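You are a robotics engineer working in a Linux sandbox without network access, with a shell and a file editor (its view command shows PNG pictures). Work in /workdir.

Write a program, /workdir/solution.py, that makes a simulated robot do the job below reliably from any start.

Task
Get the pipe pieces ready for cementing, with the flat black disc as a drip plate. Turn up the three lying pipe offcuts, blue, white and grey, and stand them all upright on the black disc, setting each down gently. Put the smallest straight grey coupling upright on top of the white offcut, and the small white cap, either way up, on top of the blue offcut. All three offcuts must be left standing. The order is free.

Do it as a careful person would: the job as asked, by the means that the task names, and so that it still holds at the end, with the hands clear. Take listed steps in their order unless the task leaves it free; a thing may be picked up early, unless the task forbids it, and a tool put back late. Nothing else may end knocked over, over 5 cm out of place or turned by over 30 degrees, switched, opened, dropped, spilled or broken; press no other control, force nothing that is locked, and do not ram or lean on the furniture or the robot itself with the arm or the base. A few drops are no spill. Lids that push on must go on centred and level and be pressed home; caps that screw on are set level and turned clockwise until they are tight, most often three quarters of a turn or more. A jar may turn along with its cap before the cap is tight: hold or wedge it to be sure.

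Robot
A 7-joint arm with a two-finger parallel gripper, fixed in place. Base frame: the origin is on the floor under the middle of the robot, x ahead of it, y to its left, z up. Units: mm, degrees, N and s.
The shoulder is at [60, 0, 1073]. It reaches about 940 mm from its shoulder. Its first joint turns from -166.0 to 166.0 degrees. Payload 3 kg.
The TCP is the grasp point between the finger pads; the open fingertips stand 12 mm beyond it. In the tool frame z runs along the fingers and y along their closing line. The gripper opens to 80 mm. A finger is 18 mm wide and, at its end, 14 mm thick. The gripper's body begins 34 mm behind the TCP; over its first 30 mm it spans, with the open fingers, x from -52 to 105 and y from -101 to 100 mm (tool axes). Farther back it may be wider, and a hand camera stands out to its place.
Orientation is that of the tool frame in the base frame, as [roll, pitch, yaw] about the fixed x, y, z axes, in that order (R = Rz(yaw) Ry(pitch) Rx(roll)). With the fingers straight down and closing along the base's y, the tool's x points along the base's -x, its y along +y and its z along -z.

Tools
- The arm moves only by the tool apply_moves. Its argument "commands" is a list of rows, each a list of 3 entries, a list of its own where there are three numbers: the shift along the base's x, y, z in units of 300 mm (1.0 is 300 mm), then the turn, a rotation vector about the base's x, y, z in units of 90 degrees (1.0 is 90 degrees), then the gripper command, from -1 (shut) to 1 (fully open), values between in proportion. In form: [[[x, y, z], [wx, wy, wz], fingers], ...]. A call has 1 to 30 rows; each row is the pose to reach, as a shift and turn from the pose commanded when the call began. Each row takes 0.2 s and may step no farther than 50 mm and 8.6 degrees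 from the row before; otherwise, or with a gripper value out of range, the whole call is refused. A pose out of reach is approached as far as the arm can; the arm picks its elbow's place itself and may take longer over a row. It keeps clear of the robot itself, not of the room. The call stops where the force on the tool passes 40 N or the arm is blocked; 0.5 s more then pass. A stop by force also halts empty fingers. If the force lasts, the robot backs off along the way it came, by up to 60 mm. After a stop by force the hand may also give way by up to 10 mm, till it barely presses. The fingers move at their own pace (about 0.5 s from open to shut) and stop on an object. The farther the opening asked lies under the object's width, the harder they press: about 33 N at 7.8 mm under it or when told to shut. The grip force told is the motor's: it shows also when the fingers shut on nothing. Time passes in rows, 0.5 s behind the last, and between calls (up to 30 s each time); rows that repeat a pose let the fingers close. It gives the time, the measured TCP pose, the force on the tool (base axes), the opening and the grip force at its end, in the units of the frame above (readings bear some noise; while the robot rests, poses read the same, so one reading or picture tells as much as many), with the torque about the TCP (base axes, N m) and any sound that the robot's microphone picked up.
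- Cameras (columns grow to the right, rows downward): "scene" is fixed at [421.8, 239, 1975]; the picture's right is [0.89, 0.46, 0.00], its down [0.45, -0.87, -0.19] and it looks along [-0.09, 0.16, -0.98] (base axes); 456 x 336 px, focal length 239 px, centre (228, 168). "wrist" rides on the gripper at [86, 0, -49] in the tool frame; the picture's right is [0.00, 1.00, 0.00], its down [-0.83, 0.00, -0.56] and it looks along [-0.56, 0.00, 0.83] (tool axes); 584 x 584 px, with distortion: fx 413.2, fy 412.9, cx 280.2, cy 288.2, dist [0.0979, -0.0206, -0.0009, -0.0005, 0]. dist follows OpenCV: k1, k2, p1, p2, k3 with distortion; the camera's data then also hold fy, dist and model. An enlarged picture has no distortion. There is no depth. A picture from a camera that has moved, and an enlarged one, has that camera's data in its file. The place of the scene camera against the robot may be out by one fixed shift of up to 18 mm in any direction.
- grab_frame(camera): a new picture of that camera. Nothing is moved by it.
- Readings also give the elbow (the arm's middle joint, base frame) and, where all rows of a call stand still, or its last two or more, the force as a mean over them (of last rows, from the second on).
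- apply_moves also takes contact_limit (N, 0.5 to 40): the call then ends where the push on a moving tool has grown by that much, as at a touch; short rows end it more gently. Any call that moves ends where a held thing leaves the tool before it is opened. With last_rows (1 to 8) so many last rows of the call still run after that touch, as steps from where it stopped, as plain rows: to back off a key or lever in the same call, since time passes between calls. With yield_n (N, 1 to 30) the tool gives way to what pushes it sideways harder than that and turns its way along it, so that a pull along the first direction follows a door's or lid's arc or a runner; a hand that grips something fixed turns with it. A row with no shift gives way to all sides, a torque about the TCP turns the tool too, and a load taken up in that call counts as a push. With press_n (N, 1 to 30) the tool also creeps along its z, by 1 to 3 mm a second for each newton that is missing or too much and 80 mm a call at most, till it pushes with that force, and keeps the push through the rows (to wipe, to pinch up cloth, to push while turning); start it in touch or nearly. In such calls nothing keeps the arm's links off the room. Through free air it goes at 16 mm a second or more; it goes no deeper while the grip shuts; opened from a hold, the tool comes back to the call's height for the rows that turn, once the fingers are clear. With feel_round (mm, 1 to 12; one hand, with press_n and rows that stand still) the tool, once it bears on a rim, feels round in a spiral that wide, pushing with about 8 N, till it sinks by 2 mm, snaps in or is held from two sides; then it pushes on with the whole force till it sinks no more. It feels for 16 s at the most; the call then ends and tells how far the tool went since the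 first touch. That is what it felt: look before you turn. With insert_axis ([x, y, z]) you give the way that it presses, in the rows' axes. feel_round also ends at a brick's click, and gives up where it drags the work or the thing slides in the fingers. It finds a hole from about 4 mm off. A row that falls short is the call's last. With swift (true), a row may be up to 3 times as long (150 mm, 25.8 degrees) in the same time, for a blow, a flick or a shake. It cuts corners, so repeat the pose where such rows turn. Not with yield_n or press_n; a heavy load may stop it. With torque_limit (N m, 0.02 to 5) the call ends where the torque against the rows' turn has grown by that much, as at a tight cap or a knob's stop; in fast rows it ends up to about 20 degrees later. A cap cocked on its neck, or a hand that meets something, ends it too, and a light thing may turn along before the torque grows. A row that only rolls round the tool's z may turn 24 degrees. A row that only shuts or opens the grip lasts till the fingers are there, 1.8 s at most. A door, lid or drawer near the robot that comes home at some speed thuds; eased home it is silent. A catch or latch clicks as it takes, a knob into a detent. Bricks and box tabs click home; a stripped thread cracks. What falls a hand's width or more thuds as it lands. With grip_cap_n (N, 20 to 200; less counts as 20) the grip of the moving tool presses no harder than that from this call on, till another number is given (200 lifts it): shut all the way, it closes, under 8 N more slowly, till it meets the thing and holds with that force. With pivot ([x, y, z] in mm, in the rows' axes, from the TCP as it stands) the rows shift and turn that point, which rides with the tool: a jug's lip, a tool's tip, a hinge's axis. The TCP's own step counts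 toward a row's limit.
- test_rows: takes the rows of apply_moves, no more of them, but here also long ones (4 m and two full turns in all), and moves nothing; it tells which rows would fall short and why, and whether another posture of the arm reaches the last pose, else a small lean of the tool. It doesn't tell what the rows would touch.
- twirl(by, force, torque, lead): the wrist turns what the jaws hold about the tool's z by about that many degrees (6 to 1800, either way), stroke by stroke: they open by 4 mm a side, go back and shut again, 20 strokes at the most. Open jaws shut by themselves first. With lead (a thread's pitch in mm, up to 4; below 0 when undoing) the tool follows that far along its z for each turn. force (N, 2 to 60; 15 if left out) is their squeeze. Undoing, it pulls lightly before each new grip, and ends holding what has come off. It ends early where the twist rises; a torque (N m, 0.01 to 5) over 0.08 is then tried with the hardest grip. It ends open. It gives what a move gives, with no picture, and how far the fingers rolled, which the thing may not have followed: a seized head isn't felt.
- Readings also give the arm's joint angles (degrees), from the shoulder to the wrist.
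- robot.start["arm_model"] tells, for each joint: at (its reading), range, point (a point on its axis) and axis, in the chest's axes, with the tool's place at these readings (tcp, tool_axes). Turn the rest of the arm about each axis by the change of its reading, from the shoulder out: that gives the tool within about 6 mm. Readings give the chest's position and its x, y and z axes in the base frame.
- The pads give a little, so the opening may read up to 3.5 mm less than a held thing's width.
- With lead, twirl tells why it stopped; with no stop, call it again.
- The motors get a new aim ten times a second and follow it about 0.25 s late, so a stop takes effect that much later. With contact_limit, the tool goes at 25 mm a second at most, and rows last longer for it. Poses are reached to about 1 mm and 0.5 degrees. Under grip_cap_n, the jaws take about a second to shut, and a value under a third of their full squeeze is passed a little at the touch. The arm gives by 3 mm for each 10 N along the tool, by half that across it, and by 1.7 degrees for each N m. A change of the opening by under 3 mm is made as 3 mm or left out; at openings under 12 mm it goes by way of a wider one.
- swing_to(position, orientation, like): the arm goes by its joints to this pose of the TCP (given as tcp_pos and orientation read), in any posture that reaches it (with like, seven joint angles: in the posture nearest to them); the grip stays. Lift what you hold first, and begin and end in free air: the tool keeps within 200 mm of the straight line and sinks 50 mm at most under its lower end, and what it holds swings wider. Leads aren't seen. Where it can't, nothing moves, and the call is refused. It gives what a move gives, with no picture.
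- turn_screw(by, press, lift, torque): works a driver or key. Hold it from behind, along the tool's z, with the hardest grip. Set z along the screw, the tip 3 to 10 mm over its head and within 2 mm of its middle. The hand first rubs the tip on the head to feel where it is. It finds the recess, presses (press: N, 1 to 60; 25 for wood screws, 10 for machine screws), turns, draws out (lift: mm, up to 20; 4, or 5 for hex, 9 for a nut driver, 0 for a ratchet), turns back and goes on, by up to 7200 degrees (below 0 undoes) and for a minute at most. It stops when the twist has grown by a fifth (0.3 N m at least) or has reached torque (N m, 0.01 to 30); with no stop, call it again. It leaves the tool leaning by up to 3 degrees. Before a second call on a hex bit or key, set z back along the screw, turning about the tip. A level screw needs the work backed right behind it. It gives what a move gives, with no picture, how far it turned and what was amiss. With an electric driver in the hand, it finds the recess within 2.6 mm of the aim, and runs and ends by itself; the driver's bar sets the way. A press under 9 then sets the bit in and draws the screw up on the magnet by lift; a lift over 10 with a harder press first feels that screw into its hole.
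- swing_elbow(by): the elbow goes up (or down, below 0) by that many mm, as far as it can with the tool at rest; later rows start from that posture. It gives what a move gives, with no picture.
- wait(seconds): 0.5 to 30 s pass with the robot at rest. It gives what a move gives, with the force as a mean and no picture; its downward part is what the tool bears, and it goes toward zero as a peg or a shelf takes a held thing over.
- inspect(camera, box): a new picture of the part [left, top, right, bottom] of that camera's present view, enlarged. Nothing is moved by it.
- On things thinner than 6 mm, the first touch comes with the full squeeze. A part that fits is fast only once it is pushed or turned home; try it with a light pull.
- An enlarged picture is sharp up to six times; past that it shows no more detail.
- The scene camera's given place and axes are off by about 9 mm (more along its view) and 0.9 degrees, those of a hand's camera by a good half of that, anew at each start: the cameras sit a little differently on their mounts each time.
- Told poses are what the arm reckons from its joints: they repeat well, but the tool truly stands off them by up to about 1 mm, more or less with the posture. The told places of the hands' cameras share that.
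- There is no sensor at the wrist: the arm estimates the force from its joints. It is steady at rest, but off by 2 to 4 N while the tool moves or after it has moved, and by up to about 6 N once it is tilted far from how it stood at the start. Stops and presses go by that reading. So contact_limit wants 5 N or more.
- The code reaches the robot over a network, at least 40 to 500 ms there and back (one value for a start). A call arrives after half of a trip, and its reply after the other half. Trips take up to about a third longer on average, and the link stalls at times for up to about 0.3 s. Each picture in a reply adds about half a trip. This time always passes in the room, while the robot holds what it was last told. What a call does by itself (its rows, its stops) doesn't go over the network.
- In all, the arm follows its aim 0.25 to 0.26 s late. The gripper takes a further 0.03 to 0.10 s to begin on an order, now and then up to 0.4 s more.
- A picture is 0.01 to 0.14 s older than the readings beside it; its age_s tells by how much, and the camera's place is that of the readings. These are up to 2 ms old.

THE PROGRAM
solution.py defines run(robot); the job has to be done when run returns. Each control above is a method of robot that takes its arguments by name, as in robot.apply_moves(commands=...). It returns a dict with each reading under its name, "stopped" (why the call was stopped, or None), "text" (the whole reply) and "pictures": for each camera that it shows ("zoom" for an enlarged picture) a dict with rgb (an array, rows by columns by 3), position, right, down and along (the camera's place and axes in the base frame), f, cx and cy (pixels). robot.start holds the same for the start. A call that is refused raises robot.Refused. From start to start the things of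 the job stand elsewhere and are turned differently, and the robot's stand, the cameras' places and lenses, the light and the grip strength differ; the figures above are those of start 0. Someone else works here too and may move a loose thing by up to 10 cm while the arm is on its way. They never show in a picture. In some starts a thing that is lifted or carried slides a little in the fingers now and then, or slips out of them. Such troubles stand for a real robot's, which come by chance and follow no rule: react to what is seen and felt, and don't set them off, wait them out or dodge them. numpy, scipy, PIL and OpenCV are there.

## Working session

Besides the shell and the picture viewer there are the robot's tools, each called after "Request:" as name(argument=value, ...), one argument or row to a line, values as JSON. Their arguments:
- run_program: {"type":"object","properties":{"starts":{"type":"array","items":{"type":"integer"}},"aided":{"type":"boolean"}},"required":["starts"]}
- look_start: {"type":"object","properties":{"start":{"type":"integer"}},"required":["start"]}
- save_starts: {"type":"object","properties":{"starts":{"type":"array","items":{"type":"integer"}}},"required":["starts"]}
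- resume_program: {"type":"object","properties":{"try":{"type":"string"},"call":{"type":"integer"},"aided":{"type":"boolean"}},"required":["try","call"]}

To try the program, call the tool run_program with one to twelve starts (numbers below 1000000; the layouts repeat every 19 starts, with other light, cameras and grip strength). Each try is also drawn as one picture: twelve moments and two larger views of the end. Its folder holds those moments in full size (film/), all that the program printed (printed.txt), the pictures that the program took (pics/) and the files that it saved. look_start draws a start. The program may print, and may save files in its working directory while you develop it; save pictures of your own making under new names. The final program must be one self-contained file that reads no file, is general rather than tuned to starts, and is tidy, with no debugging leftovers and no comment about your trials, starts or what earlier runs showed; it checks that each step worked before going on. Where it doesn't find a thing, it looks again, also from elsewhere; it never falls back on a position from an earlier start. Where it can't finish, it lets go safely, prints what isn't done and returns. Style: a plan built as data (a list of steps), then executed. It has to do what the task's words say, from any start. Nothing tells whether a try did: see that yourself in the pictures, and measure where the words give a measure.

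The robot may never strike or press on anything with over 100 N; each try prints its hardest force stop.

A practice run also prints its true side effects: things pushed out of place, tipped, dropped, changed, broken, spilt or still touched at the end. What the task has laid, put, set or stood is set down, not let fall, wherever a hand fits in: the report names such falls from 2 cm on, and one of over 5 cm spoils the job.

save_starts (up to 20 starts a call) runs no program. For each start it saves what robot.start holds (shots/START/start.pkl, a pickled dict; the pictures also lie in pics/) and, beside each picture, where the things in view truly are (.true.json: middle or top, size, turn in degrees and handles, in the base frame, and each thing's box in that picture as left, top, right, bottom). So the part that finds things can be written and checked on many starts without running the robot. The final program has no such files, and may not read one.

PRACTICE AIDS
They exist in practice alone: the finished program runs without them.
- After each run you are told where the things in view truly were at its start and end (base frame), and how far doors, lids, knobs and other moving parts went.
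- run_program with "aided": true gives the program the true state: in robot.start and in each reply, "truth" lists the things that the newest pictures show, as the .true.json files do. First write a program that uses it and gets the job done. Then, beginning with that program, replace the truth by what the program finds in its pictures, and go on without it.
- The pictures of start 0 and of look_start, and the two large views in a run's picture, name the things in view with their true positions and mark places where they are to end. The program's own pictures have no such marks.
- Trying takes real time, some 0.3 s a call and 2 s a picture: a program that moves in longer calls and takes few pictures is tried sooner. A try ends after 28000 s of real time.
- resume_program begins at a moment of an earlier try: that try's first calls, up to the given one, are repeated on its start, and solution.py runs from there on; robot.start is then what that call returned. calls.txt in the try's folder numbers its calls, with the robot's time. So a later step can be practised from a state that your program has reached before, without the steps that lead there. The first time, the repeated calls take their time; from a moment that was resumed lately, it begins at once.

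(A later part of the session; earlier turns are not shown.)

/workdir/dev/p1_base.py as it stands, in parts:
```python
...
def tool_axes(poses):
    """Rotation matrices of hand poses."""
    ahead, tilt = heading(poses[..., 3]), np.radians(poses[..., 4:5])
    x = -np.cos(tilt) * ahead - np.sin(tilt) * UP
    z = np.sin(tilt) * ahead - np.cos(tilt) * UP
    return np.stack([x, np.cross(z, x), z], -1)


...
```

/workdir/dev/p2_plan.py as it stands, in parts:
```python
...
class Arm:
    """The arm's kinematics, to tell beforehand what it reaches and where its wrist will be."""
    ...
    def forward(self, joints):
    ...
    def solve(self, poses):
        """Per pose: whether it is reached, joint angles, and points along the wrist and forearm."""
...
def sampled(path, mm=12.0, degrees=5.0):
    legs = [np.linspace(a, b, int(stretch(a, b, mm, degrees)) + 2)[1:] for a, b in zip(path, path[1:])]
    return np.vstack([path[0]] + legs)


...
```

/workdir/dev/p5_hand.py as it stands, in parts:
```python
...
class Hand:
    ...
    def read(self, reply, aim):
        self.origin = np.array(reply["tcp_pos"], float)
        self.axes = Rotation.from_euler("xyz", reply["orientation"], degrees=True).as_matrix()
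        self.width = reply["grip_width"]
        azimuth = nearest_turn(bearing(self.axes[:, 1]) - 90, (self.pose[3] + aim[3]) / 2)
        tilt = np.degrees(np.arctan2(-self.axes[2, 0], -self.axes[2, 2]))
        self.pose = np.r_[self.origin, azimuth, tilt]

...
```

```bash
cd /workdir; cat dev/p1_base.py dev/p2_plan.py
```

```text
"""Stand three pipe offcuts on the black disc, then put a coupling and a cap on two of them.

Units are mm and degrees in the robot's base frame. A hand pose is (x, y, z, azimuth, tilt) with
the fingers' closing line level: at tilt 0 the fingers point down, and a positive tilt swings
them toward the azimuth, which brings the hand camera underneath.
"""
import itertools
from dataclasses import dataclass, replace
from functools import cached_property

import cv2
import numpy as np
from scipy.ndimage import maximum_filter
from scipy.optimize import least_squares
from scipy.spatial.transform import Rotation


# --------------------------------------------------------------------------- the things and the plan

@dataclass(frozen=True)
class Kind:
    """A sort of tube: outer and inner radius, length and colour."""
    name: str
    radius: float
    bore: float
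    length: float
    colour: str


GREY = Kind("grey offcut", 16.0, 13.5, 80.0, "grey")
WHITE = Kind("white offcut", 16.0, 13.5, 100.0, "white")
BLUE = Kind("blue offcut", 16.0, 13.5, 130.0, "blue")
CAP = Kind("white cap", 17.0, 13.0, 16.0, "white")
COUPLING = Kind("smallest coupling", 14.0, 10.0, 39.0, "grey")
MIDDLE_COUPLING = Kind("middle coupling", 16.5, 12.5, 46.0, "grey")
LARGE_COUPLING = Kind("large coupling", 20.0, 16.0, 56.0, "grey")
DISC = Kind("black disc", 75.0, 71.0, 6.0, "white")      # known by its bright rim


@dataclass(frozen=True)
class Step:
    """Stand `thing` upright on `base`; `spot` is (away from the robot, leftward) from its middle."""
    thing: Kind
    base: Kind
    spot: tuple = (0.0, 0.0)


# Far before near and short before tall, so that the hand never reaches across what stands.
PLAN = [
    Step(GREY, DISC, (30.0, 0.0)),
    Step(WHITE, DISC, (-24.0, 40.0)),
    Step(BLUE, DISC, (-24.0, -40.0)),
    Step(COUPLING, WHITE),
    Step(CAP, BLUE),
]

BENCH_HEIGHT, BENCH_DEPTH = 860.0, 550.0
SHELF_FRONT, SHELF_UNDERSIDE = 420.0, 305.0              # from the bench's front edge and top
TRAY_INSIDE, TRAY_OUTSIDE = np.array([146.0, 196.0]), np.array([158.0, 208.0])
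TRAY_FLOOR, TRAY_RIM = 4.0, 110.0
CAMERA_PLACE = np.array([86.0, 0.0, -49.0])              # in the tool frame
CAMERA_LOOK = np.array([-0.563, 0.0, 0.826])
FULL_OPENING = 80.0
FLAT = 0.95                                              # a lying tube's middle over its radius
UP = np.array([0.0, 0.0, 1.0])


class Trouble(Exception):
    """A part of a step did not work; the step can be tried anew."""


# --------------------------------------------------------------------------- geometry

def unit(v):
    return v / np.maximum(np.linalg.norm(v, axis=-1, keepdims=True), 1e-9)


def heading(angle):
    a = np.radians(angle)
    return np.stack([np.cos(a), np.sin(a), np.zeros_like(a)], -1)


def bearing(v):
    return np.degrees(np.arctan2(v[..., 1], v[..., 0]))


def nearest_turn(angle, to, period=360.0):
    return angle + period * np.round((to - angle) / period)


def apart(a, b):
    """Level distance between two points."""
    return float(np.hypot(a[0] - b[0], a[1] - b[1]))


def tool_axes(poses):
    """Rotation matrices of hand poses."""
    ahead, tilt = heading(poses[..., 3]), np.radians(poses[..., 4:5])
    x = -np.cos(tilt) * ahead - np.sin(tilt) * UP
    z = np.sin(tilt) * ahead - np.cos(tilt) * UP
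    return np.stack([x, np.cross(z, x), z], -1)


def shifted(pose, by):
    return pose + np.r_[by, 0.0, 0.0]


def outside_corner(a, b):
    """Signed distance from a corner, given the signed distances from its two faces."""
    return np.hypot(np.maximum(a, 0), np.maximum(b, 0)) + np.minimum(np.maximum(a, b), 0)


@dataclass(frozen=True)
class Tube:
    """A thing's middle and axis, in the base frame or, while it is held, in the tool frame."""
    kind: Kind
    centre: np.ndarray
    axis: np.ndarray

    @property
    def upright(self):
        return abs(self.axis[2]) > 0.9

    @property
    def top(self):
        return self.centre + self.axis * self.kind.length / 2

    @property
    def foot(self):
        return self.centre - self.axis * self.kind.length / 2

    def in_tool(self, origin, axes):
        return Tube(self.kind, (self.centre - origin) @ axes, self.axis @ axes)

    def in_base(self, origin, axes):
        return Tube(self.kind, origin + axes @ self.centre, axes @ self.axis)

    def distance(self, points):
        offset = points - self.centre
        along = offset @ self.axis
        across = np.sqrt(np.maximum((offset ** 2).sum(-1) - along ** 2, 0))
        return outside_corner(across - self.kind.radius, np.abs(along) - self.kind.length / 2)


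def standing(kind, foot):
    return Tube(kind, foot + UP * kind.length / 2, UP)


@dataclass(frozen=True)
class Bench:
    """`yaw` points from the front edge to the wall; the edge is `front` from the robot's origin."""
    yaw: float
    front: float
    top: float = BENCH_HEIGHT
    doubt: float = 0.0

    def point(self, depth, along, height=0.0):
        depth, along = np.broadcast_arrays(depth, along)
        return ((self.front + depth)[..., None] * heading(self.yaw)
                + along[..., None] * heading(self.yaw + 90) + (self.top + height) * UP)

    def depth(self, points):
        return points @ heading(self.yaw) - self.front

    def distance(self, points):
        """Distance from the bench top, the wall and the shelf over the bench."""
        depth, height = self.depth(points) + self.doubt, points[..., 2] - self.top
        shelf = outside_corner(SHELF_FRONT - depth, SHELF_UNDERSIDE - height)
        return np.minimum(np.minimum(height, BENCH_DEPTH - depth), shelf)


@dataclass(frozen=True)
class Tray:
    """`centre` lies on the bench top; `yaw` runs along the short sides."""
    centre: np.ndarray
    yaw: float

    def beyond(self, points, half):
        offset = points - self.centre
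        return outside_corner(np.abs(offset @ heading(self.yaw)) - half[0],
                              np.abs(offset @ heading(self.yaw + 90)) - half[1])

    def holds(self, points):
        return self.beyond(points, TRAY_INSIDE) < 0

    def distance(self, points):
        height, inside = points[..., 2] - self.centre[2], self.beyond(points, TRAY_INSIDE)
        walls = outside_corner(np.maximum(-inside, self.beyond(points, TRAY_OUTSIDE)), height - TRAY_RIM)
        return np.minimum(walls, outside_corner(inside, height - TRAY_FLOOR))


class Room:
    """What has been seen so far."""

    def __init__(self, bench):
        self.bench = bench
        self.tray = None
        self.tubes = {}

    def ground(self, points):
        """Height of the surface that a thing at these places would rest on."""
        z = np.full(points.shape[:-1], self.bench.top)
        if self.tray is not None:
            z = z + TRAY_FLOOR * self.tray.holds(points)
        if DISC in self.tubes:
            off = np.linalg.norm((points - self.tubes[DISC].centre)[..., :2], axis=-1)
            z = z + DISC.length * (off < DISC.radius)
        return z

    def distances(self, points):
        """The points' distances from each solid thing."""
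        solids = [self.bench, self.tray, *self.tubes.values()]
        return np.array([solid.distance(points) for solid in solids if solid is not None])


# --------------------------------------------------------------------------- the robot's own shape

def loft(layers, spacing=12.0):
    """Points on the skin of a body whose cross-sections are given as (z, x0, x1, y0, y1)."""
    def steps(a, b, size):
        return np.linspace(a, b, int(np.ceil(size / spacing)) + 1)

    layers = np.array(layers, float)
    cuts = [layers[0]]
    for a, b in zip(layers, layers[1:]):
        cuts += list(steps(a, b, abs(b[0] - a[0]))[1:])
    return np.array([(x, y, z) for i, (z, x0, x1, y0, y1) in enumerate(cuts)
                     for x in steps(x0, x1, x1 - x0) for y in steps(y0, y1, y1 - y0)
                     if i == 0 or x in (x0, x1) or y in (y0, y1)])


def balls(points, radius):
    return np.c_[points, np.full(len(points), radius)]


FINGER = balls(loft([(12, -9, 9, 0, 14), (-8, -9, 9, 0, 15), (-24, -11, 11, 12, 26),
                     (-34, -11, 11, 12, 26)], 9.0), 1.5)
PALM = np.vstack([
    balls(loft([(-34, -18, 18, -94, 94), (-46, -21, 21, -101, 100), (-94, -31, 31, -104, 102),
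                (-118, -30, 30, -104, 102)]), 4.0),
    balls(loft([(-46, -52, -31, -17, 17), (-86, -52, -31, -17, 17)]), 4.0),
    balls(loft([(-47, 94, 96, -21, 21), (-62, 75, 107, -21, 21), (-68, 78, 111, -21, 21),
                (-83, 90, 92, -21, 21)]), 8.0),
    balls(np.linspace((30, 0, -92), (80, 0, -68), 6), 9.0),
    balls(np.linspace((0, 0, -140), (0, 0, -255), 5), 58.0),
    balls(np.array([(0, -65, -135)]), 42.0),
])


def hand_shape(opening, held=None):
    """The hand, with what it holds, as balls (x, y, z, radius with a margin) in the tool frame."""
    finger = FINGER + (0, opening / 2, 0, 0)
    parts = [PALM, finger, finger * (1, -1, 1, 1)]
    if held is not None:
        side = np.array([0.0, 1.0, 0.0])
        ring = held.kind.radius * heading(np.arange(0.0, 360, 30))[:, :2] @ [side, np.cross(side, held.axis)]
        spine = np.linspace(held.foot, held.top, int(held.kind.length / 15) + 2)
        parts.append(balls((spine[:, None] + ring).reshape(-1, 3), 0.0))
    return np.vstack(parts)


class Arm:
    """The arm's kinematics, to tell beforehand what it reaches and where its wrist will be."""

    def __init__(self, start):
        model, chest = start["arm_model"], np.array(start["chest axes"])
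        self.at, self.range = np.array(model["at"]), np.array(model["range"])
        self.points = np.array(model["point"]) @ chest + start["chest position"]
        self.axes = np.array(model["axis"]) @ chest
        self.tcp = np.array(model["tcp"]) @ chest + start["chest position"]
        self.tool = (np.array(model["tool_axes"]) @ chest).T
        self.shoulder = self.points[1]

    def forward(self, joints):
        turn, shift = np.tile(np.eye(3), (len(joints), 1, 1)), np.zeros((len(joints), 3))
        points, axes = [], []
        for point, axis, angle in zip(self.points, self.axes, (joints - self.at).T):
            points.append(turn @ point + shift)
            axes.append(turn @ axis)
            turn = turn @ Rotation.from_rotvec(np.outer(angle, axis), degrees=True).as_matrix()
            shift = points[-1] - turn @ point
        return turn @ self.tcp + shift, turn @ self.tool, np.stack(points, 1), np.stack(axes, 1)

    def solve(self, poses):
        """Per pose: whether it is reached, joint angles, and points along the wrist and forearm."""
        goal = tool_axes(poses)
        facing = bearing(poses[:, :3] - 200 * goal[:, :, 2] - self.shoulder)
        joints = np.tile([0.0, 15, 0, 115, 0, 50, 0], (len(poses), 1))
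        joints[:, 0], joints[:, 6] = facing, facing - poses[:, 3]
        joints[:, 5] -= poses[:, 4] * np.cos(np.radians(joints[:, 6]))
        lever, spare = 300.0, np.array([5, 5, 5, 14, 10, 4, 8])
        low, high = self.range[:, 0] + spare, self.range[:, 1] - spare
        for rest in np.r_[np.full(14, 0.5), np.zeros(6)]:
            tcp, tool, points, axes = self.forward(joints)
            twist = Rotation.from_matrix(goal @ tool.transpose(0, 2, 1)).as_rotvec()
            error = np.c_[(poses[:, :3] - tcp) / lever, twist][..., None]
            jac = np.concatenate([np.cross(axes, tcp[:, None] - points) / lever, axes], 2)
            pull = -rest * np.radians(joints * (0, 0, 1, 0, 0.3, 0, 0))[..., None]
            gram = jac.transpose(0, 2, 1) @ jac + 2e-3 * np.eye(6)
            step = np.degrees(pull + jac @ np.linalg.solve(gram, error - jac.transpose(0, 2, 1) @ pull))
            joints = np.clip(joints + np.clip(step[..., 0], -25, 25), low, high)
        reached = np.linalg.norm(error[..., 0], axis=1) < 0.006
        wrist, across, forearm = points[:, 5], axes[:, 5], axes[:, 4]
        links = [wrist, wrist + 70 * across, wrist - 70 * across, wrist - 110 * forearm,
                 wrist - 220 * forearm, points[:, 3]]
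        return reached, joints, np.stack(links, 1)


# --------------------------------------------------------------------------- planning of moves

LINK_RADIUS = 68.0
TRAVEL_MARGIN = 14.0


def stretch(a, b, mm, degrees):
    """How many steps of the given size lie between two poses."""
    return max(np.linalg.norm((b - a)[:3]) / mm, np.linalg.norm((b - a)[3:]) / degrees)


def sampled(path, mm=12.0, degrees=5.0):
    legs = [np.linspace(a, b, int(stretch(a, b, mm, degrees)) + 2)[1:] for a, b in zip(path, path[1:])]
    return np.vstack([path[0]] + legs)


def ranked(cost):
    """Indices of the finite costs, the lowest first."""
    return np.argsort(cost)[:np.isfinite(cost).sum()]


class Planner:
    """Finds poses and paths that keep the hand, its load and the arm off the room."""

    def __init__(self, arm, room):
        self.arm, self.room = arm, room
        self.random = np.random.default_rng(0)

    def gaps(self, poses, shape):
        """The hand's distance from each solid thing (rows) at each pose (columns)."""
        points = poses[:, None, :3] + shape[:, :3] @ tool_axes(poses).transpose(0, 2, 1)
        return (self.room.distances(points) - shape[:, 3]).min(2)

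    def gap(self, poses, shape):
        return self.gaps(poses, shape).min(0)

    def strain(self, poses):
        """How awkward each pose is for the arm; infinite where it is out of reach or in the way."""
        reached, joints, links = self.arm.solve(poses)
        clear = self.room.distances(links).min((0, 2)) > LINK_RADIUS
        to_limit = np.minimum(joints - self.arm.range[:, 0], self.arm.range[:, 1] - joints)
        cost = (np.maximum(0, 1 - to_limit / 35) ** 2).sum(1) + (joints[:, 2] / 45) ** 2 + (joints[:, 4] / 90) ** 2
        return np.where(reached & clear, cost, np.inf)

    def rate(self, outer, inner, shape):
        """Cost of going straight between each outer and inner pose; infinite where that fails."""
        cost = self.strain(inner)
        for part in np.linspace(0, 1, 6):
            alive = np.flatnonzero(np.isfinite(cost))
            if not len(alive):
                break
            poses = inner[alive] + part * (outer - inner)[alive]
            gaps = self.gaps(poses, shape)
            cost[alive] += np.where(gaps.min(0) > 0, (np.clip(1 - gaps / 15, 0, 1) ** 2).sum(0), np.inf)
            if part == 1:
                cost[alive] = (cost[alive] + self.strain(poses)) / 2
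        return cost

    def azimuths(self, point, step=15.0):
        """The hand's azimuths that the last joint allows at this place."""
        return bearing(point - self.arm.shoulder) + np.arange(-105.0, 196.0, step)

    def passable(self, path, shape):
        """Whether a path keeps its distance; next to its ends it may be as close as they are."""
        poses = sampled(path)
        ends = np.minimum(self.gap(poses[[0, -1]], shape), TRAVEL_MARGIN) - 1.0
        moved = np.r_[0, np.cumsum(np.linalg.norm(np.diff(poses, axis=0) * (1, 1, 1, 2, 2), axis=1))]
        allowed = [end + np.maximum(way - 60, 0) / 5 for end, way in zip(ends, (moved, moved[-1] - moved))]
        need = np.minimum(TRAVEL_MARGIN, np.minimum(*allowed))
        for part in (slice(2, None, 4), slice(None)):
            if np.any(self.gap(poses[part], shape) < need[part]):
                return False
        return bool(np.isfinite(self.strain(poses[2:-1:2])).all()) if len(poses) > 3 else True

    def routes(self, start, goal, shape):
        """Clear paths from start to goal, the low and direct ones first."""
        return (path for path in self.route_ideas(start, goal) if self.passable(path, shape))

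    def route_ideas(self, start, goal):
        back = -heading(self.room.bench.yaw)
        yield [start, goal]
        for height, retreat in sorted(itertools.product((15, 35, 60, 90, 130, 180), (0, 70, 150)),
                                      key=lambda pair: pair[0] + 0.8 * pair[1]):
            ends = []
            for pose in (start, goal):
                drawn = shifted(pose, back * np.clip(self.room.bench.depth(pose[:3]) - 150, 0, retreat))
                ends.append([pose, drawn, shifted(drawn, height * UP)])
            yield ends[0] + ends[1][::-1]
            level = max(start[2], goal[2]) + height - 15
            ends[0][2], ends[1][2] = (np.r_[end[2][:2], level, end[2][3:]] for end in ends)
            yield ends[0] + ends[1][::-1]
        for _ in range(300):
            ends = []
            for pose in (start, goal):
                away = self.random.uniform(0, 120) * unit(self.random.normal(size=3) + 1.5 * UP + back)
                ends.append(shifted(pose, away * (1, 1, away[2] > 0)))
            middle = (ends[0] + ends[1]) / 2 + self.random.normal(size=5) * (70, 70, 0, 25, 15)
            middle[2] += self.random.uniform(0, 200)
            yield [start, ends[0], middle, ends[1], goal]

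    def viewpoints(self, target, distance, shape, start, azimuth=None):
        """Poses from which the hand camera looks down at the target, the best first."""
        poses = np.array([(0, 0, 0, az, tilt) for az in self.azimuths(target)
                          for tilt in (-60, -50, -42, -34, -22, -10, 2, 14)], float)
        axes = tool_axes(poses)
        look = axes @ CAMERA_LOOK
        poses[:, :3] = target - distance * look - axes @ CAMERA_PLACE
        clear = self.gap(poses, shape) > 8
        poses, slant = poses[clear], np.degrees(np.arccos(-look[clear, 2]))
        if not len(poses):
            return poses
        turn = np.abs(poses[:, 3] - start[3]) / 150 if azimuth is None else np.abs(poses[:, 3] - azimuth) / 30
        cost = self.strain(poses) + (slant / 25) ** 2 + turn
        return poses[ranked(cost)]


# --------------------------------------------------------------------------- planning of grips

HOVER = 65.0


@dataclass(frozen=True)
class Grip:
    """`lean` is the hand's tilt once the thing is upright, `depth` the pads' distance from its top."""
    lean: float
    depth: float
    opening: float


def grips(kind, leans):
    deepest = min(20.0, kind.length / 3.5, kind.length - 17.0)
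    for spare, depth in ((14.0, deepest), (9.0, deepest * 0.7)):
        for lean in leans:
            yield Grip(lean, depth, 2 * kind.radius + spare)


def pick_poses(tube, grip, azimuths):
    """Hand poses that take the tube in this grip."""
    if tube.upright:
        tilt, ups = grip.lean, np.tile(UP, (len(azimuths), 1))
    else:
        side = 1.0 if grip.lean > 0 else -1.0
        tilt = grip.lean - 90 * side
        turns = bearing(tube.axis) + np.arange(-540.0, 541.0, 180.0)
        azimuths = turns[(turns >= azimuths[0]) & (turns <= azimuths[-1])]
        ups = side * heading(azimuths)
    places = tube.centre + ups * (tube.kind.length / 2 - grip.depth)
    ground = tube.centre[2] - (tube.kind.length / 2 if tube.upright else tube.kind.radius * FLAT)
    lowest = hand_shape(grip.opening)
    lowest = (lowest[:, :3] @ tool_axes(np.r_[0, 0, 0, 0, tilt])[2] - lowest[:, 3]).min()
    if tube.upright and tube.kind.length > 30:
        lowest = -16.0
    places[:, 2] = np.maximum(places[:, 2], min(ground - lowest + 1.0, places[0, 2] + 7))
    return np.c_[places, azimuths, np.full(len(azimuths), tilt)]


def as_held(tube, grip, origin, axes):
    """The tube in the tool frame, its axis pointing to the end that is to be on top."""
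    held = tube.in_tool(origin, axes)
    up = tool_axes(np.r_[0, 0, 0, 0, grip.lean])[2]
    axis = unit(held.axis * (1, 0, 1)) * np.sign(held.axis @ up)
    return Tube(tube.kind, held.centre * (1, 0, 1), axis)


def place_poses(held, centres, azimuths, upright=True):
    """Hand poses that bring the held thing's middle to these places, standing or lying."""
    tilt = np.degrees(np.arctan2(-held.axis[0], -held.axis[2]))
    if not upright:
        tilt -= 90 * np.sign(tilt)
    poses = np.c_[centres, azimuths, np.full(len(azimuths), tilt)]
    poses[:, :3] -= tool_axes(poses) @ held.centre
    return poses


def standoff(poses):
    """Where the hand waits before setting down, and goes afterwards: drawn back if it leans."""
    back = -45 * np.sign(poses[..., 4:5]) * heading(poses[..., 3]) + 16 * UP
    away = np.where(np.abs(poses[..., 4:5]) > 25, back, 50 * UP)
    return np.concatenate([poses[..., :3] + away, poses[..., 3:]], -1)
```

```bash
cd /workdir; cat dev/p3_picture.py dev/p5_hand.py
```

```text
# --------------------------------------------------------------------------- pictures

def sample(image, pixels):
    """Interpolated image values at an array of pixel places."""
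    count = pixels[..., 0].size
    maps = np.resize(pixels.astype(np.float32), (count // 1024 + 1, 1024, 2))
    values = cv2.remap(image, maps, None, cv2.INTER_LINEAR, borderMode=cv2.BORDER_REPLICATE)
    return values.reshape(-1, *image.shape[2:])[:count].reshape(pixels.shape[:-1] + image.shape[2:])


def smooth(image, sigma):
    return cv2.GaussianBlur(image, (0, 0), sigma)


class Picture:
    """A picture with its camera; `hand` is the tool's (origin, axes, opening) if it rides on it."""

    def __init__(self, data, hand=None):
        self.data, self.hand = data, hand
        self.told_origin = np.array(data["position"], float)
        told = np.c_[data["right"], data["down"], data["along"]]
        self.told_axes = Rotation.from_matrix(told).as_matrix()
        self.size = np.array(data["rgb"].shape[1::-1])
        self.slope_cache = {}
        self.correct(np.zeros(6))

    def correct(self, mount):
        """Apply the camera's mounting error: a shift and a turn in its own axes."""
        self.origin = self.told_origin + self.told_axes @ mount[:3]
        self.axes = self.told_axes @ Rotation.from_rotvec(mount[3:], degrees=True).as_matrix()

    def project(self, points):
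        local = (points - self.origin) @ self.axes
        depth = np.maximum(local[..., 2], 1.0)
        a, b = np.clip(local[..., 0] / depth, -1.6, 1.6), np.clip(local[..., 1] / depth, -1.6, 1.6)
        k1, k2, p1, p2 = self.data.get("dist", np.zeros(5))[:4]
        r2 = a * a + b * b
        grow = 1 + (k1 + k2 * r2) * r2 + 2 * (p1 * b + p2 * a)
        return np.stack([self.data["cx"] - 0.5 + self.data["f"] * (a * grow + p2 * r2),
                         self.data["cy"] - 0.5 + self.data.get("fy", self.data["f"]) * (b * grow + p1 * r2)], -1)

    def pixel_size(self, point):
        return np.linalg.norm(point - self.origin) / self.data["f"]

    @cached_property
    def open_view(self):
        """1 where the room shows, 0 at the border and behind the fingers."""
        mask = np.zeros(self.size[::-1], np.uint8)
        mask[3:-3, 3:-3] = 1
        if self.hand is not None:
            origin, axes, opening = self.hand
            for side in (1, -1):
                corners = np.array(list(itertools.product((-12, 12), (-0.5, 17), (-40, 14))))
                corners = (corners + (0, opening / 2, 0)) * (1, side, 1)
                pixels = self.project(origin + corners @ axes.T).astype(np.int32)
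                cv2.fillConvexPoly(mask, cv2.convexHull(pixels), 0)
        return mask.astype(np.float32)

    def shows(self, pixels):
        return sample(self.open_view, pixels) > 0.99

    @cached_property
    def tones(self):
        """Log brightness, warmth (red over blue) and greenness: free of the exposure."""
        r, g, b = np.log(self.data["rgb"].astype(np.float32) + 12).transpose(2, 0, 1)
        return np.dstack([(r + g + b) / 3, smooth(r - b, 1.0), smooth(g - (r + b) / 2, 1.0)])

    def slopes(self, blur):
        """Change of brightness and warmth per pixel, rightward and downward."""
        if blur not in self.slope_cache:
            down, right = np.gradient(smooth(self.tones[..., :2].copy(), blur), axis=(0, 1))
            self.slope_cache[blur] = np.dstack([right, down]) * (2.5 * blur)
        return self.slope_cache[blur]


def find_bench(pictures, near=None):
    """The bench by its two long edges: the floor before it is warmer, the wall behind it lighter."""
    if near is None:
        yaws, fronts, reach, top = np.arange(-120, 120, 1.5), np.arange(200, 620, 8.0), 18, BENCH_HEIGHT
    else:
        yaws, fronts, reach, top = near.yaw + np.arange(-3, 3.1, 0.2), near.front + np.arange(-40, 41, 2.0), 4, near.top
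    edges = ((0.0, 1, -0.18), (BENCH_DEPTH, 0, 0.7))      # depth, tone and its step toward the wall
    votes = np.zeros((len(yaws), len(fronts)))
    for (i, yaw), picture, (depth, tone, step) in itertools.product(enumerate(yaws), pictures, edges):
        line = Bench(yaw, depth, top).point(fronts[:, None], np.arange(-700, 700, 12.0))
        before, behind = (picture.project(line + way * heading(yaw)) for way in (-reach, reach))
        change = (sample(picture.tones, behind) - sample(picture.tones, before))[..., tone] / step
        votes[i] += (np.clip(change, 0, 1) ** 2 * picture.shows(before) * picture.shows(behind)).sum(1)
    i, j = np.unravel_index(votes.argmax(), votes.shape)
    return Bench(yaws[i], fronts[j], top)


# --------------------------------------------------------------------------- moving the hand

class Hand:
    """The robot's hand: where it is, what it holds, and the calls that move it."""

    def __init__(self, robot):
        self.robot = robot
        self.opening = FULL_OPENING
        self.held = None
        self.mount = np.zeros(6)
        joints = robot.start["joint angles"]
        self.pose = np.r_[0, 0, 0, joints[0] - joints[6], 0]
        self.read(robot.start, self.pose)

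    def read(self, reply, aim):
        self.origin = np.array(reply["tcp_pos"], float)
        self.axes = Rotation.from_euler("xyz", reply["orientation"], degrees=True).as_matrix()
        self.width = reply["grip_width"]
        azimuth = nearest_turn(bearing(self.axes[:, 1]) - 90, (self.pose[3] + aim[3]) / 2)
        tilt = np.degrees(np.arctan2(-self.axes[2, 0], -self.axes[2, 2]))
        self.pose = np.r_[self.origin, azimuth, tilt]

    @property
    def shape(self):
        return hand_shape(self.opening if self.held is None else self.width, self.held)

    def rows(self, poses):
        turns = Rotation.from_matrix(tool_axes(poses) @ self.axes.T).as_rotvec(degrees=True)
        fingers = 2 * self.opening / FULL_OPENING - 1
        return [[((pose[:3] - self.origin) / 300).tolist(), (turn / 90).tolist(), fingers]
                for pose, turn in zip(poses, turns)]

    def send(self, rows, aim, **limits):
        """Run rows; tells why they stopped, if they did, and notices a lost load."""
        reply = self.robot.apply_moves(commands=rows, **limits)
        self.read(reply, aim)
        if self.held is not None and self.width < 2 * self.held.kind.radius - 8:
            kind, self.held = self.held.kind, None
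            raise Trouble(f"the {kind.name} is no longer in the fingers")
        return reply["stopped"]

    def can_follow(self, path):
        poses = sampled(path, 400.0, 40.0)[1:]
        return len(poses) > 30 or "would fall short" not in self.robot.test_rows(commands=self.rows(poses))

    def follow(self, path, pace=1.0):
        """Go along a path, easing in and out of each leg."""
        pace *= 1.0 if self.held is None else 0.7
        stops = sampled([self.pose, *path[1:]], 800 * pace, 140 * pace)
        for a, b in zip(stops, stops[1:]):
            steps = stretch(a, b, 36 * pace, 6.5 * pace)
            if steps < 0.02 and len(stops) > 2:
                continue
            count = int(steps) + 3
            speed = np.minimum(np.minimum(np.arange(count), np.arange(count)[::-1]) + 1, 3)
            parts = np.cumsum(speed) / speed.sum()
            stopped = self.send(self.rows(a + np.outer(parts, b - a)), b)
            if stopped or stretch(self.pose, b, 6.0, 3.0) > 1:
                raise Trouble(f"the arm did not get through ({stopped or 'out of reach'})")

    def settle_at(self, pose):
        """A short, slow move, repeated till the pose is met closely."""
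        for _ in range(3):
            if stretch(self.pose, pose, 0.6, 0.5) < 1:
                break
            self.follow([self.pose, pose], 0.5)

    def feel_toward(self, pose, limit, step):
        """Go straight to the pose, but stop at a touch; tells whether there was one."""
        count = min(int(stretch(self.pose, pose, step, 1.0)) + 1, 30)
        poses = np.linspace(self.pose, pose, count + 1)[1:]
        return bool(self.send(self.rows(poses), pose, contact_limit=limit))

    def set_fingers(self, opening):
        if opening != self.opening:
            self.opening = opening
            self.send([[[0, 0, 0], [0, 0, 0], 2 * opening / FULL_OPENING - 1]] * 2, self.pose)

    def picture(self):
        self.read(self.robot.wait(seconds=0.5), self.pose)
        data = self.robot.grab_frame(camera="wrist")["pictures"]["wrist"]
        picture = Picture(data, (self.origin, self.axes, self.width))
        picture.correct(self.mount)
        return picture
```

```bash
cd /workdir; cat dev/p6_job.py dev/aided.py; cat runs/008_start12/moves.txt
```

```text
# --------------------------------------------------------------------------- doing the job

class Job:
    def __init__(self, robot):
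        self.hand = Hand(robot)
        first = [Picture(data) for data in robot.start["pictures"].values()]
        self.room = Room(replace(find_bench(first), doubt=60.0))
        self.planner = Planner(Arm(robot.start), self.room)

    # ---- moving and looking

    def travel(self, goals):
        """Go to the first of these poses that there is a way to."""
        for goal in goals[:6]:
            for path in itertools.islice(self.planner.routes(self.hand.pose, goal, self.hand.shape), 4):
                if self.hand.can_follow(path):
                    self.hand.follow(path)
                    return goal
        raise Trouble("found no clear way")

    def look_at(self, target, distance, azimuth=None):
        self.hand.set_fingers(FULL_OPENING)
        self.travel(self.planner.viewpoints(target, distance, self.hand.shape, self.hand.pose, azimuth))
        return self.hand.picture()

    # ---- choosing how to take a thing and where to put it

    def places_on_base(self, step):
        """Where the thing's middle may go, and how far each place is from the one wished for."""
        base = self.room.tubes[step.base]
        turns = np.arange(-180.0, 180.0, 15.0) if any(step.spot) else np.zeros(1)
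        ahead = bearing(base.centre - self.planner.arm.shoulder) + turns
        feet = base.top + step.spot[0] * heading(ahead) + step.spot[1] * heading(ahead + 90)
        free = self.free_around(feet + 12 * UP, step.thing, step.base) > (40 if any(step.spot) else 0)
        return feet[free] + UP * step.thing.length / 2, np.abs(turns[free]) / 15

    def places_on_bench(self, tube):
        """Free places on the bench near the thing, to put it down and take it anew."""
        bench = self.room.bench
        feet = bench.point(np.arange(100.0, 340, 45)[:, None], np.arange(-540.0, 541, 45)).reshape(-1, 3)
        free = self.free_around(feet + 3 * UP, tube.kind) - tube.kind.length / 2
        reach = np.linalg.norm((feet - self.planner.arm.shoulder)[:, :2], axis=1)
        cost = (np.linalg.norm((feet - tube.centre)[:, :2], axis=1) / 300 + np.abs(reach - 600) / 100
                + np.maximum(130 - free, 0) / 20)
        best = ranked(np.where(free > 40, cost, np.inf))[:12]
        return feet[best] + UP * (tube.kind.length / 2 if tube.upright else tube.kind.radius * FLAT), cost[best]

    def free_around(self, points, *ignored):
        """Distance from the points to the tray and to the other things."""
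        free = [tube.distance(points) for kind, tube in self.room.tubes.items() if kind not in ignored]
        if self.room.tray is not None:
            free.append(self.room.tray.beyond(points, TRAY_OUTSIDE))
        return np.min(free + [np.full(len(points), np.inf)], axis=0)

    def ways_to_place(self, held, places, upright):
        """(middle, azimuth) pairs for setting the held thing down, the best first."""
        centres, costs = places
        ways = [(centre, azimuth, cost) for centre, cost in zip(centres, costs)
                for azimuth in self.planner.azimuths(centre)]
        if not ways:
            return []
        centres, azimuths, costs = map(np.array, zip(*ways))
        poses = place_poses(held, centres, azimuths, upright)
        costs = costs + self.planner.rate(standoff(poses), poses, hand_shape(release_opening(held.kind)))
        return [(centres[i], azimuths[i]) for i in ranked(costs)]

    def choose_move(self, step):
        """A grip, poses to pick the thing in, and whether it can go to its base in that grip."""
        tube = self.room.tubes[step.thing]
        if not tube.upright:
            leans = (42, 46, 38, 52, 58, -60), (90, 75, 60)
        elif step.base == DISC:
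            leans = (35, 45, -35, 20), (0, -20, 20, -40)
        else:
            leans = (-38, -30, -45), (8, 0, 16, -15, -30)
        for direct, choices in zip((True, False), leans):
            for grip in grips(tube.kind, choices):
                poses = pick_poses(tube, grip, self.planner.azimuths(tube.centre, 7.5))
                cost = self.planner.rate(poses + (0, 0, HOVER, 0, 0), poses, hand_shape(grip.opening))
                poses = poses[ranked(cost + np.abs(poses[:, 3] - self.hand.pose[3]) / 1000)]
                if len(poses):
                    held = as_held(tube, grip, poses[0, :3], tool_axes(poses[0]))
                    places = self.places_on_base(step) if direct else self.places_on_bench(tube)
                    del self.room.tubes[step.thing]
                    ways = self.ways_to_place(held, places, direct or tube.upright)
                    self.room.tubes[step.thing] = tube
                    if ways:
                        return grip, poses, direct
        raise Trouble(f"found no way to take the {tube.kind.name}")

    # ---- picking and placing

    def pick(self, kind, grip, poses):
        hand, planned = self.hand, self.room.tubes[kind]
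        hover = self.travel(poses + (0, 0, HOVER, 0, 0))
        tube = self.locate_in(hand.picture(), kind)
        if apart(tube.centre, planned.centre) > 8 or abs(tube.axis @ planned.axis) < 0.99:
            raise Trouble(f"the {kind.name} has been moved")
        poses = pick_poses(tube, grip, hover[3] + np.array([-20.0, 0.0, 20.0]))
        pose = poses[np.abs(poses[:, 3] - hover[3]).argmin()]
        hand.set_fingers(grip.opening)
        hand.settle_at(shifted(pose, 0.7 * HOVER * UP))
        if hand.feel_toward(pose, 10, 5.0):
            raise Trouble(f"the fingers met something over the {kind.name}")
        hand.settle_at(pose)
        held = as_held(tube, grip, hand.origin, hand.axes)
        hand.set_fingers(0.0)
        if abs(hand.width - 2 * kind.radius + 1.5) > 3.5:
            raise Trouble(f"the fingers did not close on the {kind.name}")
        hand.held = held
        del self.room.tubes[kind]
        hand.follow([hand.pose, shifted(pose, 25 * UP)], 0.6)

    def set_down(self, places, upright, base=None):
        hand, kind = self.hand, self.hand.held.kind
        self.measure_load(hand.picture())
        ways = self.ways_to_place(hand.held, places, upright)
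        if not ways:
            raise Trouble(f"found no place for the {kind.name}")
        goals = standoff(place_poses(hand.held, *map(np.array, zip(*ways)), upright))
        goal = self.travel(goals)
        centre, azimuth = ways[np.abs(goals - goal).sum(1).argmin()]
        picture = hand.picture()
        self.measure_load(picture)
        if base is not None:
            before = self.room.tubes[base]
            centre = centre + self.locate_in(picture, base).centre - before.centre
        pose = place_poses(hand.held, [centre], [azimuth], upright)[0]
        hand.settle_at(shifted(pose, 12 * UP))
        self.measure_load(hand.picture())
        pose = place_poses(hand.held, [centre], [azimuth], upright)[0]
        hand.settle_at(shifted(pose, 5 * UP))
        touched = hand.feel_toward(shifted(pose, -4 * UP), 5, 0.8)
        print("   touch", touched, (hand.pose - pose).round(1))
        held = hand.held.in_base(hand.origin, hand.axes)
        self.room.tubes[kind] = Tube(kind, centre, UP if upright else unit(held.axis * (1, 1, 0)))
        hand.held = None
        hand.set_fingers(release_opening(kind))
        hand.follow([hand.pose, standoff(hand.pose)], 0.5)
        self.locate_in(hand.picture(), kind)


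def release_opening(kind):
    return 2 * kind.radius + 13.0


import pickle, time
KINDS={(32,100):WHITE,(32,80):GREY,(32,130):BLUE,(34,16):CAP,(28,39):COUPLING,(33,46):MIDDLE_COUPLING,(40,56):LARGE_COUPLING,(150,6):DISC}
CALLS=open('moves.txt','w',buffering=1)
class Spy:
    def __init__(s,robot): s.r=robot; s.start=robot.start; s.Refused=robot.Refused; s.truth={}; s.note(robot.start); s.log=[]; s.tag=''
    def note(s,r):
        for t in r.get('truth',[]):
            k='size' in t and KINDS.get((int(t['size'][0]),int(t['size'][2])))
            if k: s.truth[k.name]=t
            if t['name']=='parts tray': s.truth['tray']=t
    def __getattr__(s,n):
        def f(**k):
            r=getattr(s.r,n)(**k); s.note(r)
            if n=='grab_frame': s.log.append(dict(data=r['pictures']['wrist'],last=s.last,truth=dict(s.truth),held=s.job.hand.held and (s.job.hand.held.kind.name,s.job.hand.held.centre,s.job.hand.held.axis),tag=s.tag))
            elif n=='test_rows':
                if 'would fall short' in r: print('   TEST',r['text'])
            else:
                s.last={a:r[a] for a in ('tcp_pos','orientation','grip_width','joint angles')}
                if n=='apply_moves': print('    ',r['time_s'],len(k['commands']),r['tcp_pos'],r['orientation'],r['force'],r['grip_width'],r['joint angles'],r['stopped'] or '',[ (a,r[a]) for a in r if a not in ('stopped','text','time_s','tcp_pos','orientation','force','ft_torque','grip_width','grip_force','joint angles','elbow',"joints allow a turn about the tool's z of",'chest position','chest axes','truth','pictures')] or '',file=CALLS)
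            return r
        return f
def true_tube(kind,t):
    if t['tilt']<45 or t['tilt']>135: return Tube(kind,np.array(t['centre']),UP)
    return Tube(kind,np.array(t['centre']),heading(np.array(t['yaw']+90.0)))
class AidedJob(Job):
    def locate_in(s,picture,kind):
        t=s.hand.robot.truth[kind.name]; print('   TRUE',kind.name,t['centre'],t['yaw'],t['tilt'])
        s.room.tubes[kind]=true_tube(kind,t); return s.room.tubes[kind]
    def measure_load(s,picture):
        h=s.hand; t=h.robot.truth[h.held.kind.name]; c=(np.array(t['centre'])-h.origin)@h.axes
        print('   LOAD true-believed',(c-h.held.centre).round(1),t['tilt'],np.degrees(np.arccos((h.axes@h.held.axis)[2])).round(1))
def run(robot):
    spy=Spy(robot); job=AidedJob(spy); spy.job=job
    try:
        spy.tag='survey'
        for v in (-420,-140,140,420): job.look_at(job.room.bench.point(250.,float(v)),420.)
        job.room.bench=find_bench([Picture(l['data']) for l in spy.log],job.room.bench); print(job.room.bench)
        for k in KINDS.values():
            if k.name in spy.truth: job.locate_in(None,k)
        t=spy.truth['tray']; job.room.tray=Tray(np.r_[t['centre'][:2],860.],t['yaw'])
        spy.tag='calib'; c=job.room.tubes[CAP].top; b=bearing(c-job.planner.arm.shoulder)
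        for az,d in ((-90,260),(-20,130),(60,150),(150,130)): job.look_at(c,d,b+az)
        for step in PLAN:
            for attempt in range(4):
                try:
                    spy.tag='look '+step.thing.name
                    job.locate_in(job.look_at(job.room.tubes[step.thing].centre,260.),step.thing)
                    t0=time.time(); grip,poses,direct=job.choose_move(step); print(step.thing.name,grip,poses[0].round(),direct,round(time.time()-t0,1))
                    tube=job.room.tubes[step.thing]
                    spy.tag='pick '+step.thing.name
                    job.pick(step.thing,grip,poses)
                    spy.tag='place '+step.thing.name
                    if direct: job.set_down(job.places_on_base(step),True,step.base); break
                    else: job.set_down(job.places_on_bench(tube),tube.upright)
                except Trouble as e:
                    print('TROUBLE',e)
                    if job.hand.held is not None: return
                    job.hand.set_fingers(50.); job.hand.follow([job.hand.pose,standoff(job.hand.pose)])
                    job.hand.picture()
                    for k in KINDS.values(): job.locate_in(None,k)
        spy.tag='final'; job.look_at(job.room.tubes[DISC].centre+100*UP,220.)
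    finally:
        pickle.dump(spy.log,open('log.pkl','wb'))
     5.6 21 [627.4, -379.2, 1191.3] [-180.0, -34.0, -81.0] [-0.6, -0.1, 0.8] 80.0 [1.7, 11.5, -32.9, 96.7, -24.6, 54.0, -117.4]  
     9.4 10 [622.1, -99.3, 1190.5] [-180.0, -34.0, -74.0] [1.5, -1.8, 0.9] 80.0 [17.2, -5.5, -17.3, 112.5, -37.5, 67.0, -92.9]  
     13.3 10 [624.6, 180.8, 1190.8] [-180.0, -34.1, -76.0] [-0.3, -0.6, -1.2] 80.0 [36.5, 9.3, -8.8, 92.1, -31.6, 88.1, -72.5]  
     17.1 10 [609.2, 454.1, 1191.9] [-180.0, -34.0, -54.1] [0.0, -1.1, 0.2] 80.0 [49.1, 39.1, 0.6, 47.4, -33.9, 100.4, -80.6]  
```

View /workdir/start0/pics/000_scene.png

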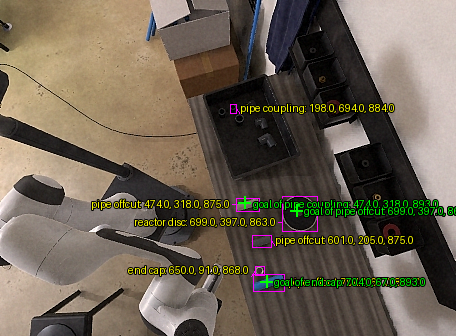

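```bash
cd /workdir; ls runs/008_start12 runs/008_start12/*; cat runs/008_start12/printed.txt; python -c "
import pickle
s=pickle.load(open('shots/12/start.pkl','rb'))
print(s.keys()); print(s['arm_model']); print(s['text'])"
```

```text
runs/008_start12/calls.txt
runs/008_start12/film.png
runs/008_start12/log.pkl
runs/008_start12/moves.txt
runs/008_start12/printed.txt
runs/008_start12/solution.py

runs/008_start12:
calls.txt
film
film.png
log.pkl
moves.txt
pics
printed.txt
solution.py

runs/008_start12/film:
00_0s.png
01_0s.png
02_6s.png
03_6s.png
04_6s.png
05_11s.png
06_11s.png
07_17s.png
08_17s.png
09_17s.png
10_21s.png
11_21s.png

runs/008_start12/pics:
000_scene.json
000_scene.png
000_wrist.json
000_wrist.png
005_wrist.json
005_wrist.png
009_wrist.json
009_wrist.png
014_wrist.json
014_wrist.png
019_wrist.json
019_wrist.png
Bench(yaw=np.float64(-0.5999999999999979), front=np.float64(386.0), top=860.0, doubt=0.0)
   TRUE white offcut [510.0, -110.0, 875.0] -90.0 90
   TRUE grey offcut [520.0, -280.0, 875.0] -90.0 90
   TRUE blue offcut [495.0, -450.0, 875.0] -90.0 90
   TRUE white cap [425.0, 19.0, 868.0] 79.0 0
   TRUE smallest coupling [581.0, 351.0, 884.0] 179.0 0
   TRUE middle coupling [523.0, 340.0, 887.0] -166.0 0
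   TRUE large coupling [591.0, 279.0, 892.0] -176.0 0
   TRUE black disc [684.0, -300.0, 863.0] 41.0 0
   TEST would fall short: row 6 (row 6: joint 2, 7 at its end (1 is at the shoulder); short by 9.0 mm and 27.0 degrees; another posture of the arm reaches the last pose)
   TEST would fall short: row 8, 9, 10 (row 8: joint 2, 7 at its end (1 is at the shoulder); short by 9.0 mm and 26.0 degrees; another posture of the arm reaches the last pose)
   TEST would fall short: row 8, 9, 10 (row 8: joint 2, 7 at its end (1 is at the shoulder); short by 5.0 mm and 17.0 degrees; another posture of the arm reaches the last pose)
   TEST would fall short: row 8, 9, 10 (row 8: joint 2, 7 at its end (1 is at the shoulder); short by 8.0 mm and 25.0 degrees; another posture of the arm reaches the last pose)
   TEST would fall short: row 6 (row 6: joint 2, 7 at its end (1 is at the shoulder); short by 11.0 mm and 35.0 degrees; another posture of the arm reaches the last pose)
   TEST would fall short: row 8, 9, 10 (row 8: joint 2, 7 at its end (1 is at the shoulder); short by 11.0 mm and 34.0 degrees; another posture of the arm reaches the last pose)
   TEST would fall short: row 8, 9, 10 (row 8: joint 2, 7 at its end (1 is at the shoulder); short by 8.0 mm and 23.0 degrees; another posture of the arm reaches the last pose)
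   TEST would fall short: row 8, 9, 10 (row 8: joint 2, 7 at its end (1 is at the shoulder); short by 10.0 mm and 33.0 degrees; another posture of the arm reaches the last pose)
   TEST would fall short: row 6 (row 6: joint 2, 7 at its end (1 is at the shoulder); short by 5.0 mm and 16.0 degrees; another posture of the arm reaches the last pose)
   TEST would fall short: row 8, 9, 10 (row 8: joint 2, 7 at its end (1 is at the shoulder); short by 5.0 mm and 15.0 degrees; another posture of the arm reaches the last pose)
   TEST would fall short: row 8, 9, 10 (row 8: joint 2, 7 at its end (1 is at the shoulder); short by 2.0 mm and 4.0 degrees; another posture of the arm reaches the last pose)
   TEST would fall short: row 8, 9, 10 (row 8: joint 2, 7 at its end (1 is at the shoulder); short by 4.0 mm and 14.0 degrees; another posture of the arm reaches the last pose)
   TEST would fall short: row 6 (row 6: joint 2, 7 at its end (1 is at the shoulder); short by 13.0 mm and 41.0 degrees; another posture of the arm reaches the last pose)
   TEST would fall short: row 8, 9, 10 (row 8: joint 2, 7 at its end (1 is at the shoulder); short by 13.0 mm and 40.0 degrees; another posture of the arm reaches the last pose)
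   TEST would fall short: row 8, 9, 10 (row 8: joint 2, 7 at its end (1 is at the shoulder); short by 10.0 mm and 31.0 degrees; another posture of the arm reaches the last pose)
   TEST would fall short: row 8, 9, 10 (row 8: joint 2, 7 at its end (1 is at the shoulder); short by 13.0 mm and 39.0 degrees; another posture of the arm reaches the last pose)
   TEST would fall short: row 5 (row 5: joint 2, 7 at its end (1 is at the shoulder); short by 14.0 mm and 41.0 degrees; another posture of the arm reaches the last pose)
   TEST would fall short: row 7, 8, 9 (row 7: joint 2, 7 at its end (1 is at the shoulder); short by 14.0 mm and 40.0 degrees; another posture of the arm reaches the last pose)
   TEST would fall short: row 7, 8, 9 (row 7: joint 2, 7 at its end (1 is at the shoulder); short by 10.0 mm and 30.0 degrees; another posture of the arm reaches the last pose)
   TEST would fall short: row 7, 8, 9 (row 7: joint 2, 7 at its end (1 is at the shoulder); short by 14.0 mm and 39.0 degrees; another posture of the arm reaches the last pose)
   TEST would fall short: row 5 (row 5: joint 2, 7 at its end (1 is at the shoulder); short by 17.0 mm and 46.0 degrees; another posture of the arm reaches the last pose)
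   TEST would fall short: row 7, 8, 9 (row 7: joint 2, 7 at its end (1 is at the shoulder); short by 18.0 mm and 45.0 degrees; another posture of the arm reaches the last pose)
   TEST would fall short: row 7, 8, 9 (row 7: joint 2, 7 at its end (1 is at the shoulder); short by 13.0 mm and 36.0 degrees; another posture of the arm reaches the last pose)
   TEST would fall short: row 7, 8, 9 (row 7: joint 2, 7 at its end (1 is at the shoulder); short by 17.0 mm and 45.0 degrees; another posture of the arm reaches the last pose)
Traceback (most recent call last):
  File "solution.py", line 855, in run
    for az,d in ((-90,260),(-20,130),(60,150),(150,130)): job.look_at(c,d,b+az)
                                                          ~~~~~~~~~~~^^^^^^^^^^
  File "solution.py", line 690, in look_at
    self.travel(self.planner.viewpoints(target, distance, self.hand.shape, self.hand.pose, azimuth))
    ~~~~~~~~~~~^^^^^^^^^^^^^^^^^^^^^^^^^^^^^^^^^^^^^^^^^^^^^^^^^^^^^^^^^^^^^^^^^^^^^^^^^^^^^^^^^^^^^
  File "solution.py", line 686, in travel
    raise Trouble("found no clear way")
<run_path>.Trouble: found no clear way
dict_keys(['stopped', 'text', 'time_s', 'tcp_pos', 'orientation', 'force', 'ft_torque', 'grip_width', 'grip_force', 'joint angles', 'elbow', 'chest position', 'chest axes', 'pictures', 'arm_model'])
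{'at': [33.06, -14.05, 1.37, 114.13, 0.35, 79.89, 34.29], 'range': [[-164.0, 164.0], [-99.0, 99.0], [-164.0, 164.0], [6.0, 174.0], [-164.0, 164.0], [-33.0, 179.0], [-209.0, 119.0]], 'point': [[60.0, 0.0, 0.0], [60.0, 0.0, 0.0], [-4.3, -41.8, 306.6], [61.7, 3.5, 326.6], [385.6, 225.2, 340.5], [385.6, 225.2, 340.5], [458.3, 274.9, 233.6]], 'axis': [[0.0, 0.0, 1.0], [-0.5455, 0.8381, 0.0], [-0.2034, -0.1324, 0.9701], [-0.5648, 0.8252, -0.0058], [0.813, 0.5552, -0.1752], [-0.5639, 0.8258, 0.0001], [0.0002, 0.0003, -1.0]], 'slides': [False, False, False, False, False, False, False], 'tcp': [458.3, 274.9, 133.6], 'tool_axes': [[-1.0, -0.0007, -0.0002], [-0.0007, 1.0, 0.0003], [0.0002, 0.0003, -1.0]]}
time_s: 0.0
tcp_pos: [458.2, 275.0, 1206.5]
orientation: [180.0, 0.0, 180.0]
force: [0.0, 0.0, 0.0]
ft_torque: [0.0, 0.0, 0.0]
grip_width: 80.0
grip_force: 0.0
joint angles: [33.1, -14.0, 1.4, 114.1, 0.3, 79.9, 34.3]
elbow: [61.8, 3.1, 1400.2]
chest position: [0.1, 0.2, 1072.9]
chest axes: [[1.0, 0.0, 0.0], [0.0, 1.0, 0.0], [0.0, 0.0, 1.0]]
```

```bash
cd /workdir; cat > dev/t_drift.py <<'EOF'
import pickle
exec(open('dev/p1_base.py').read()); exec(open('dev/p2_plan.py').read())
s=pickle.load(open('shots/12/start.pkl','rb')); arm=Arm(s)
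def track(q,path,k=0.0,rest=None):
    q=np.array(q,float)[None]
    for p in sampled(path,10,2):
        goal=tool_axes(p[None])
        for _ in range(3):
            tcp,tool,points,axes=arm.forward(q)
            tw=Rotation.from_matrix(goal@tool.transpose(0,2,1)).as_rotvec()
            e=np.c_[(p[None,:3]-tcp)/1000,tw][0]
            J=np.concatenate([np.cross(axes,tcp[:,None]-points)/1000,axes],2)[0].T
            Jp=np.linalg.pinv(J)
            dq=Jp@e
            if k: dq+=(np.eye(7)-Jp@J)@(k*np.radians(rest-q[0]))
            q=q+np.degrees(dq)
    return q[0]
P=[np.array(p,float) for p in ([458.2,275,1206.5,0,0],[627.4,-379.2,1191.3,99,-34],[622.1,-99.3,1190.5,106,-34],[624.6,180.8,1190.8,104,-34],[609.2,454.1,1191.9,125.9,-34])]
real=[s['joint angles'],[1.7, 11.5, -32.9, 96.7, -24.6, 54.0, -117.4],[17.2, -5.5, -17.3, 112.5, -37.5, 67.0, -92.9],[36.5, 9.3, -8.8, 92.1, -31.6, 88.1, -72.5],[49.1, 39.1, 0.6, 47.4, -33.9, 100.4, -80.6]]
for i in range(4):
    print(track(real[i],[P[i],P[i+1]]).round(1), real[i+1], arm.solve(P[i+1][None])[1][0].round(1))
g=np.array([425,19+80,1100,-87,-34.])
print(track(real[4],[P[4],g]).round(1), arm.solve(g[None])[1][0].round(1))
EOF
python dev/t_drift.py; cat runs/008_start12/calls.txt | head -30
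```

```text
[   5.2   11.9  -36.9   96.8  -23.5   53.7 -118.1] [1.7, 11.5, -32.9, 96.7, -24.6, 54.0, -117.4] [ -26.2    9.9   -2.2   96.1  -31.9   56.2 -113.4]
[ 18.7  -5.5 -18.8 112.5 -37.6  67.1 -92.8] [17.2, -5.5, -17.3, 112.5, -37.5, 67.0, -92.9] [ -1.7  -5.3   0.7 112.7 -35.7  66.1 -94. ]
[ 31.2   9.2  -2.9  92.1 -32.4  88.4 -72. ] [36.5, 9.3, -8.8, 92.1, -31.6, 88.1, -72.5] [ 29.9   9.2  -1.5  92.1 -32.6  88.5 -71.9]
[ 49.8  39.1  -0.8  47.5 -33.1 100.2 -80.8] [49.1, 39.1, 0.6, 47.4, -33.9, 100.4, -80.6] [ 52.2  39.1  -5.6  47.7 -30.1  99.5 -81.7]
[ 18.7 -33.  -16.3 149.   28.1  64.6  79.2] [  4.9 -31.5  -4.1 148.3  34.6  68.3  73.8]
1 0.6 s test_rows
2 5.6 s apply_moves
3 6.6 s wait
4 6.7 s grab_frame
5 6.8 s test_rows
6 9.4 s apply_moves
7 10.5 s wait
8 10.6 s grab_frame
9 10.7 s test_rows
10 13.3 s apply_moves
11 14.3 s wait
12 14.4 s grab_frame
13 14.5 s test_rows
14 17.1 s apply_moves
15 18.2 s wait
16 18.2 s grab_frame
17 18.7 s test_rows
18 18.8 s test_rows
19 18.9 s test_rows
20 19.0 s test_rows
21 19.1 s test_rows
22 19.2 s test_rows
23 19.3 s test_rows
24 19.4 s test_rows
25 19.5 s test_rows
26 19.6 s test_rows
27 19.6 s test_rows
28 19.7 s test_rows
29 19.8 s test_rows
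30 19.9 s test_rows
```

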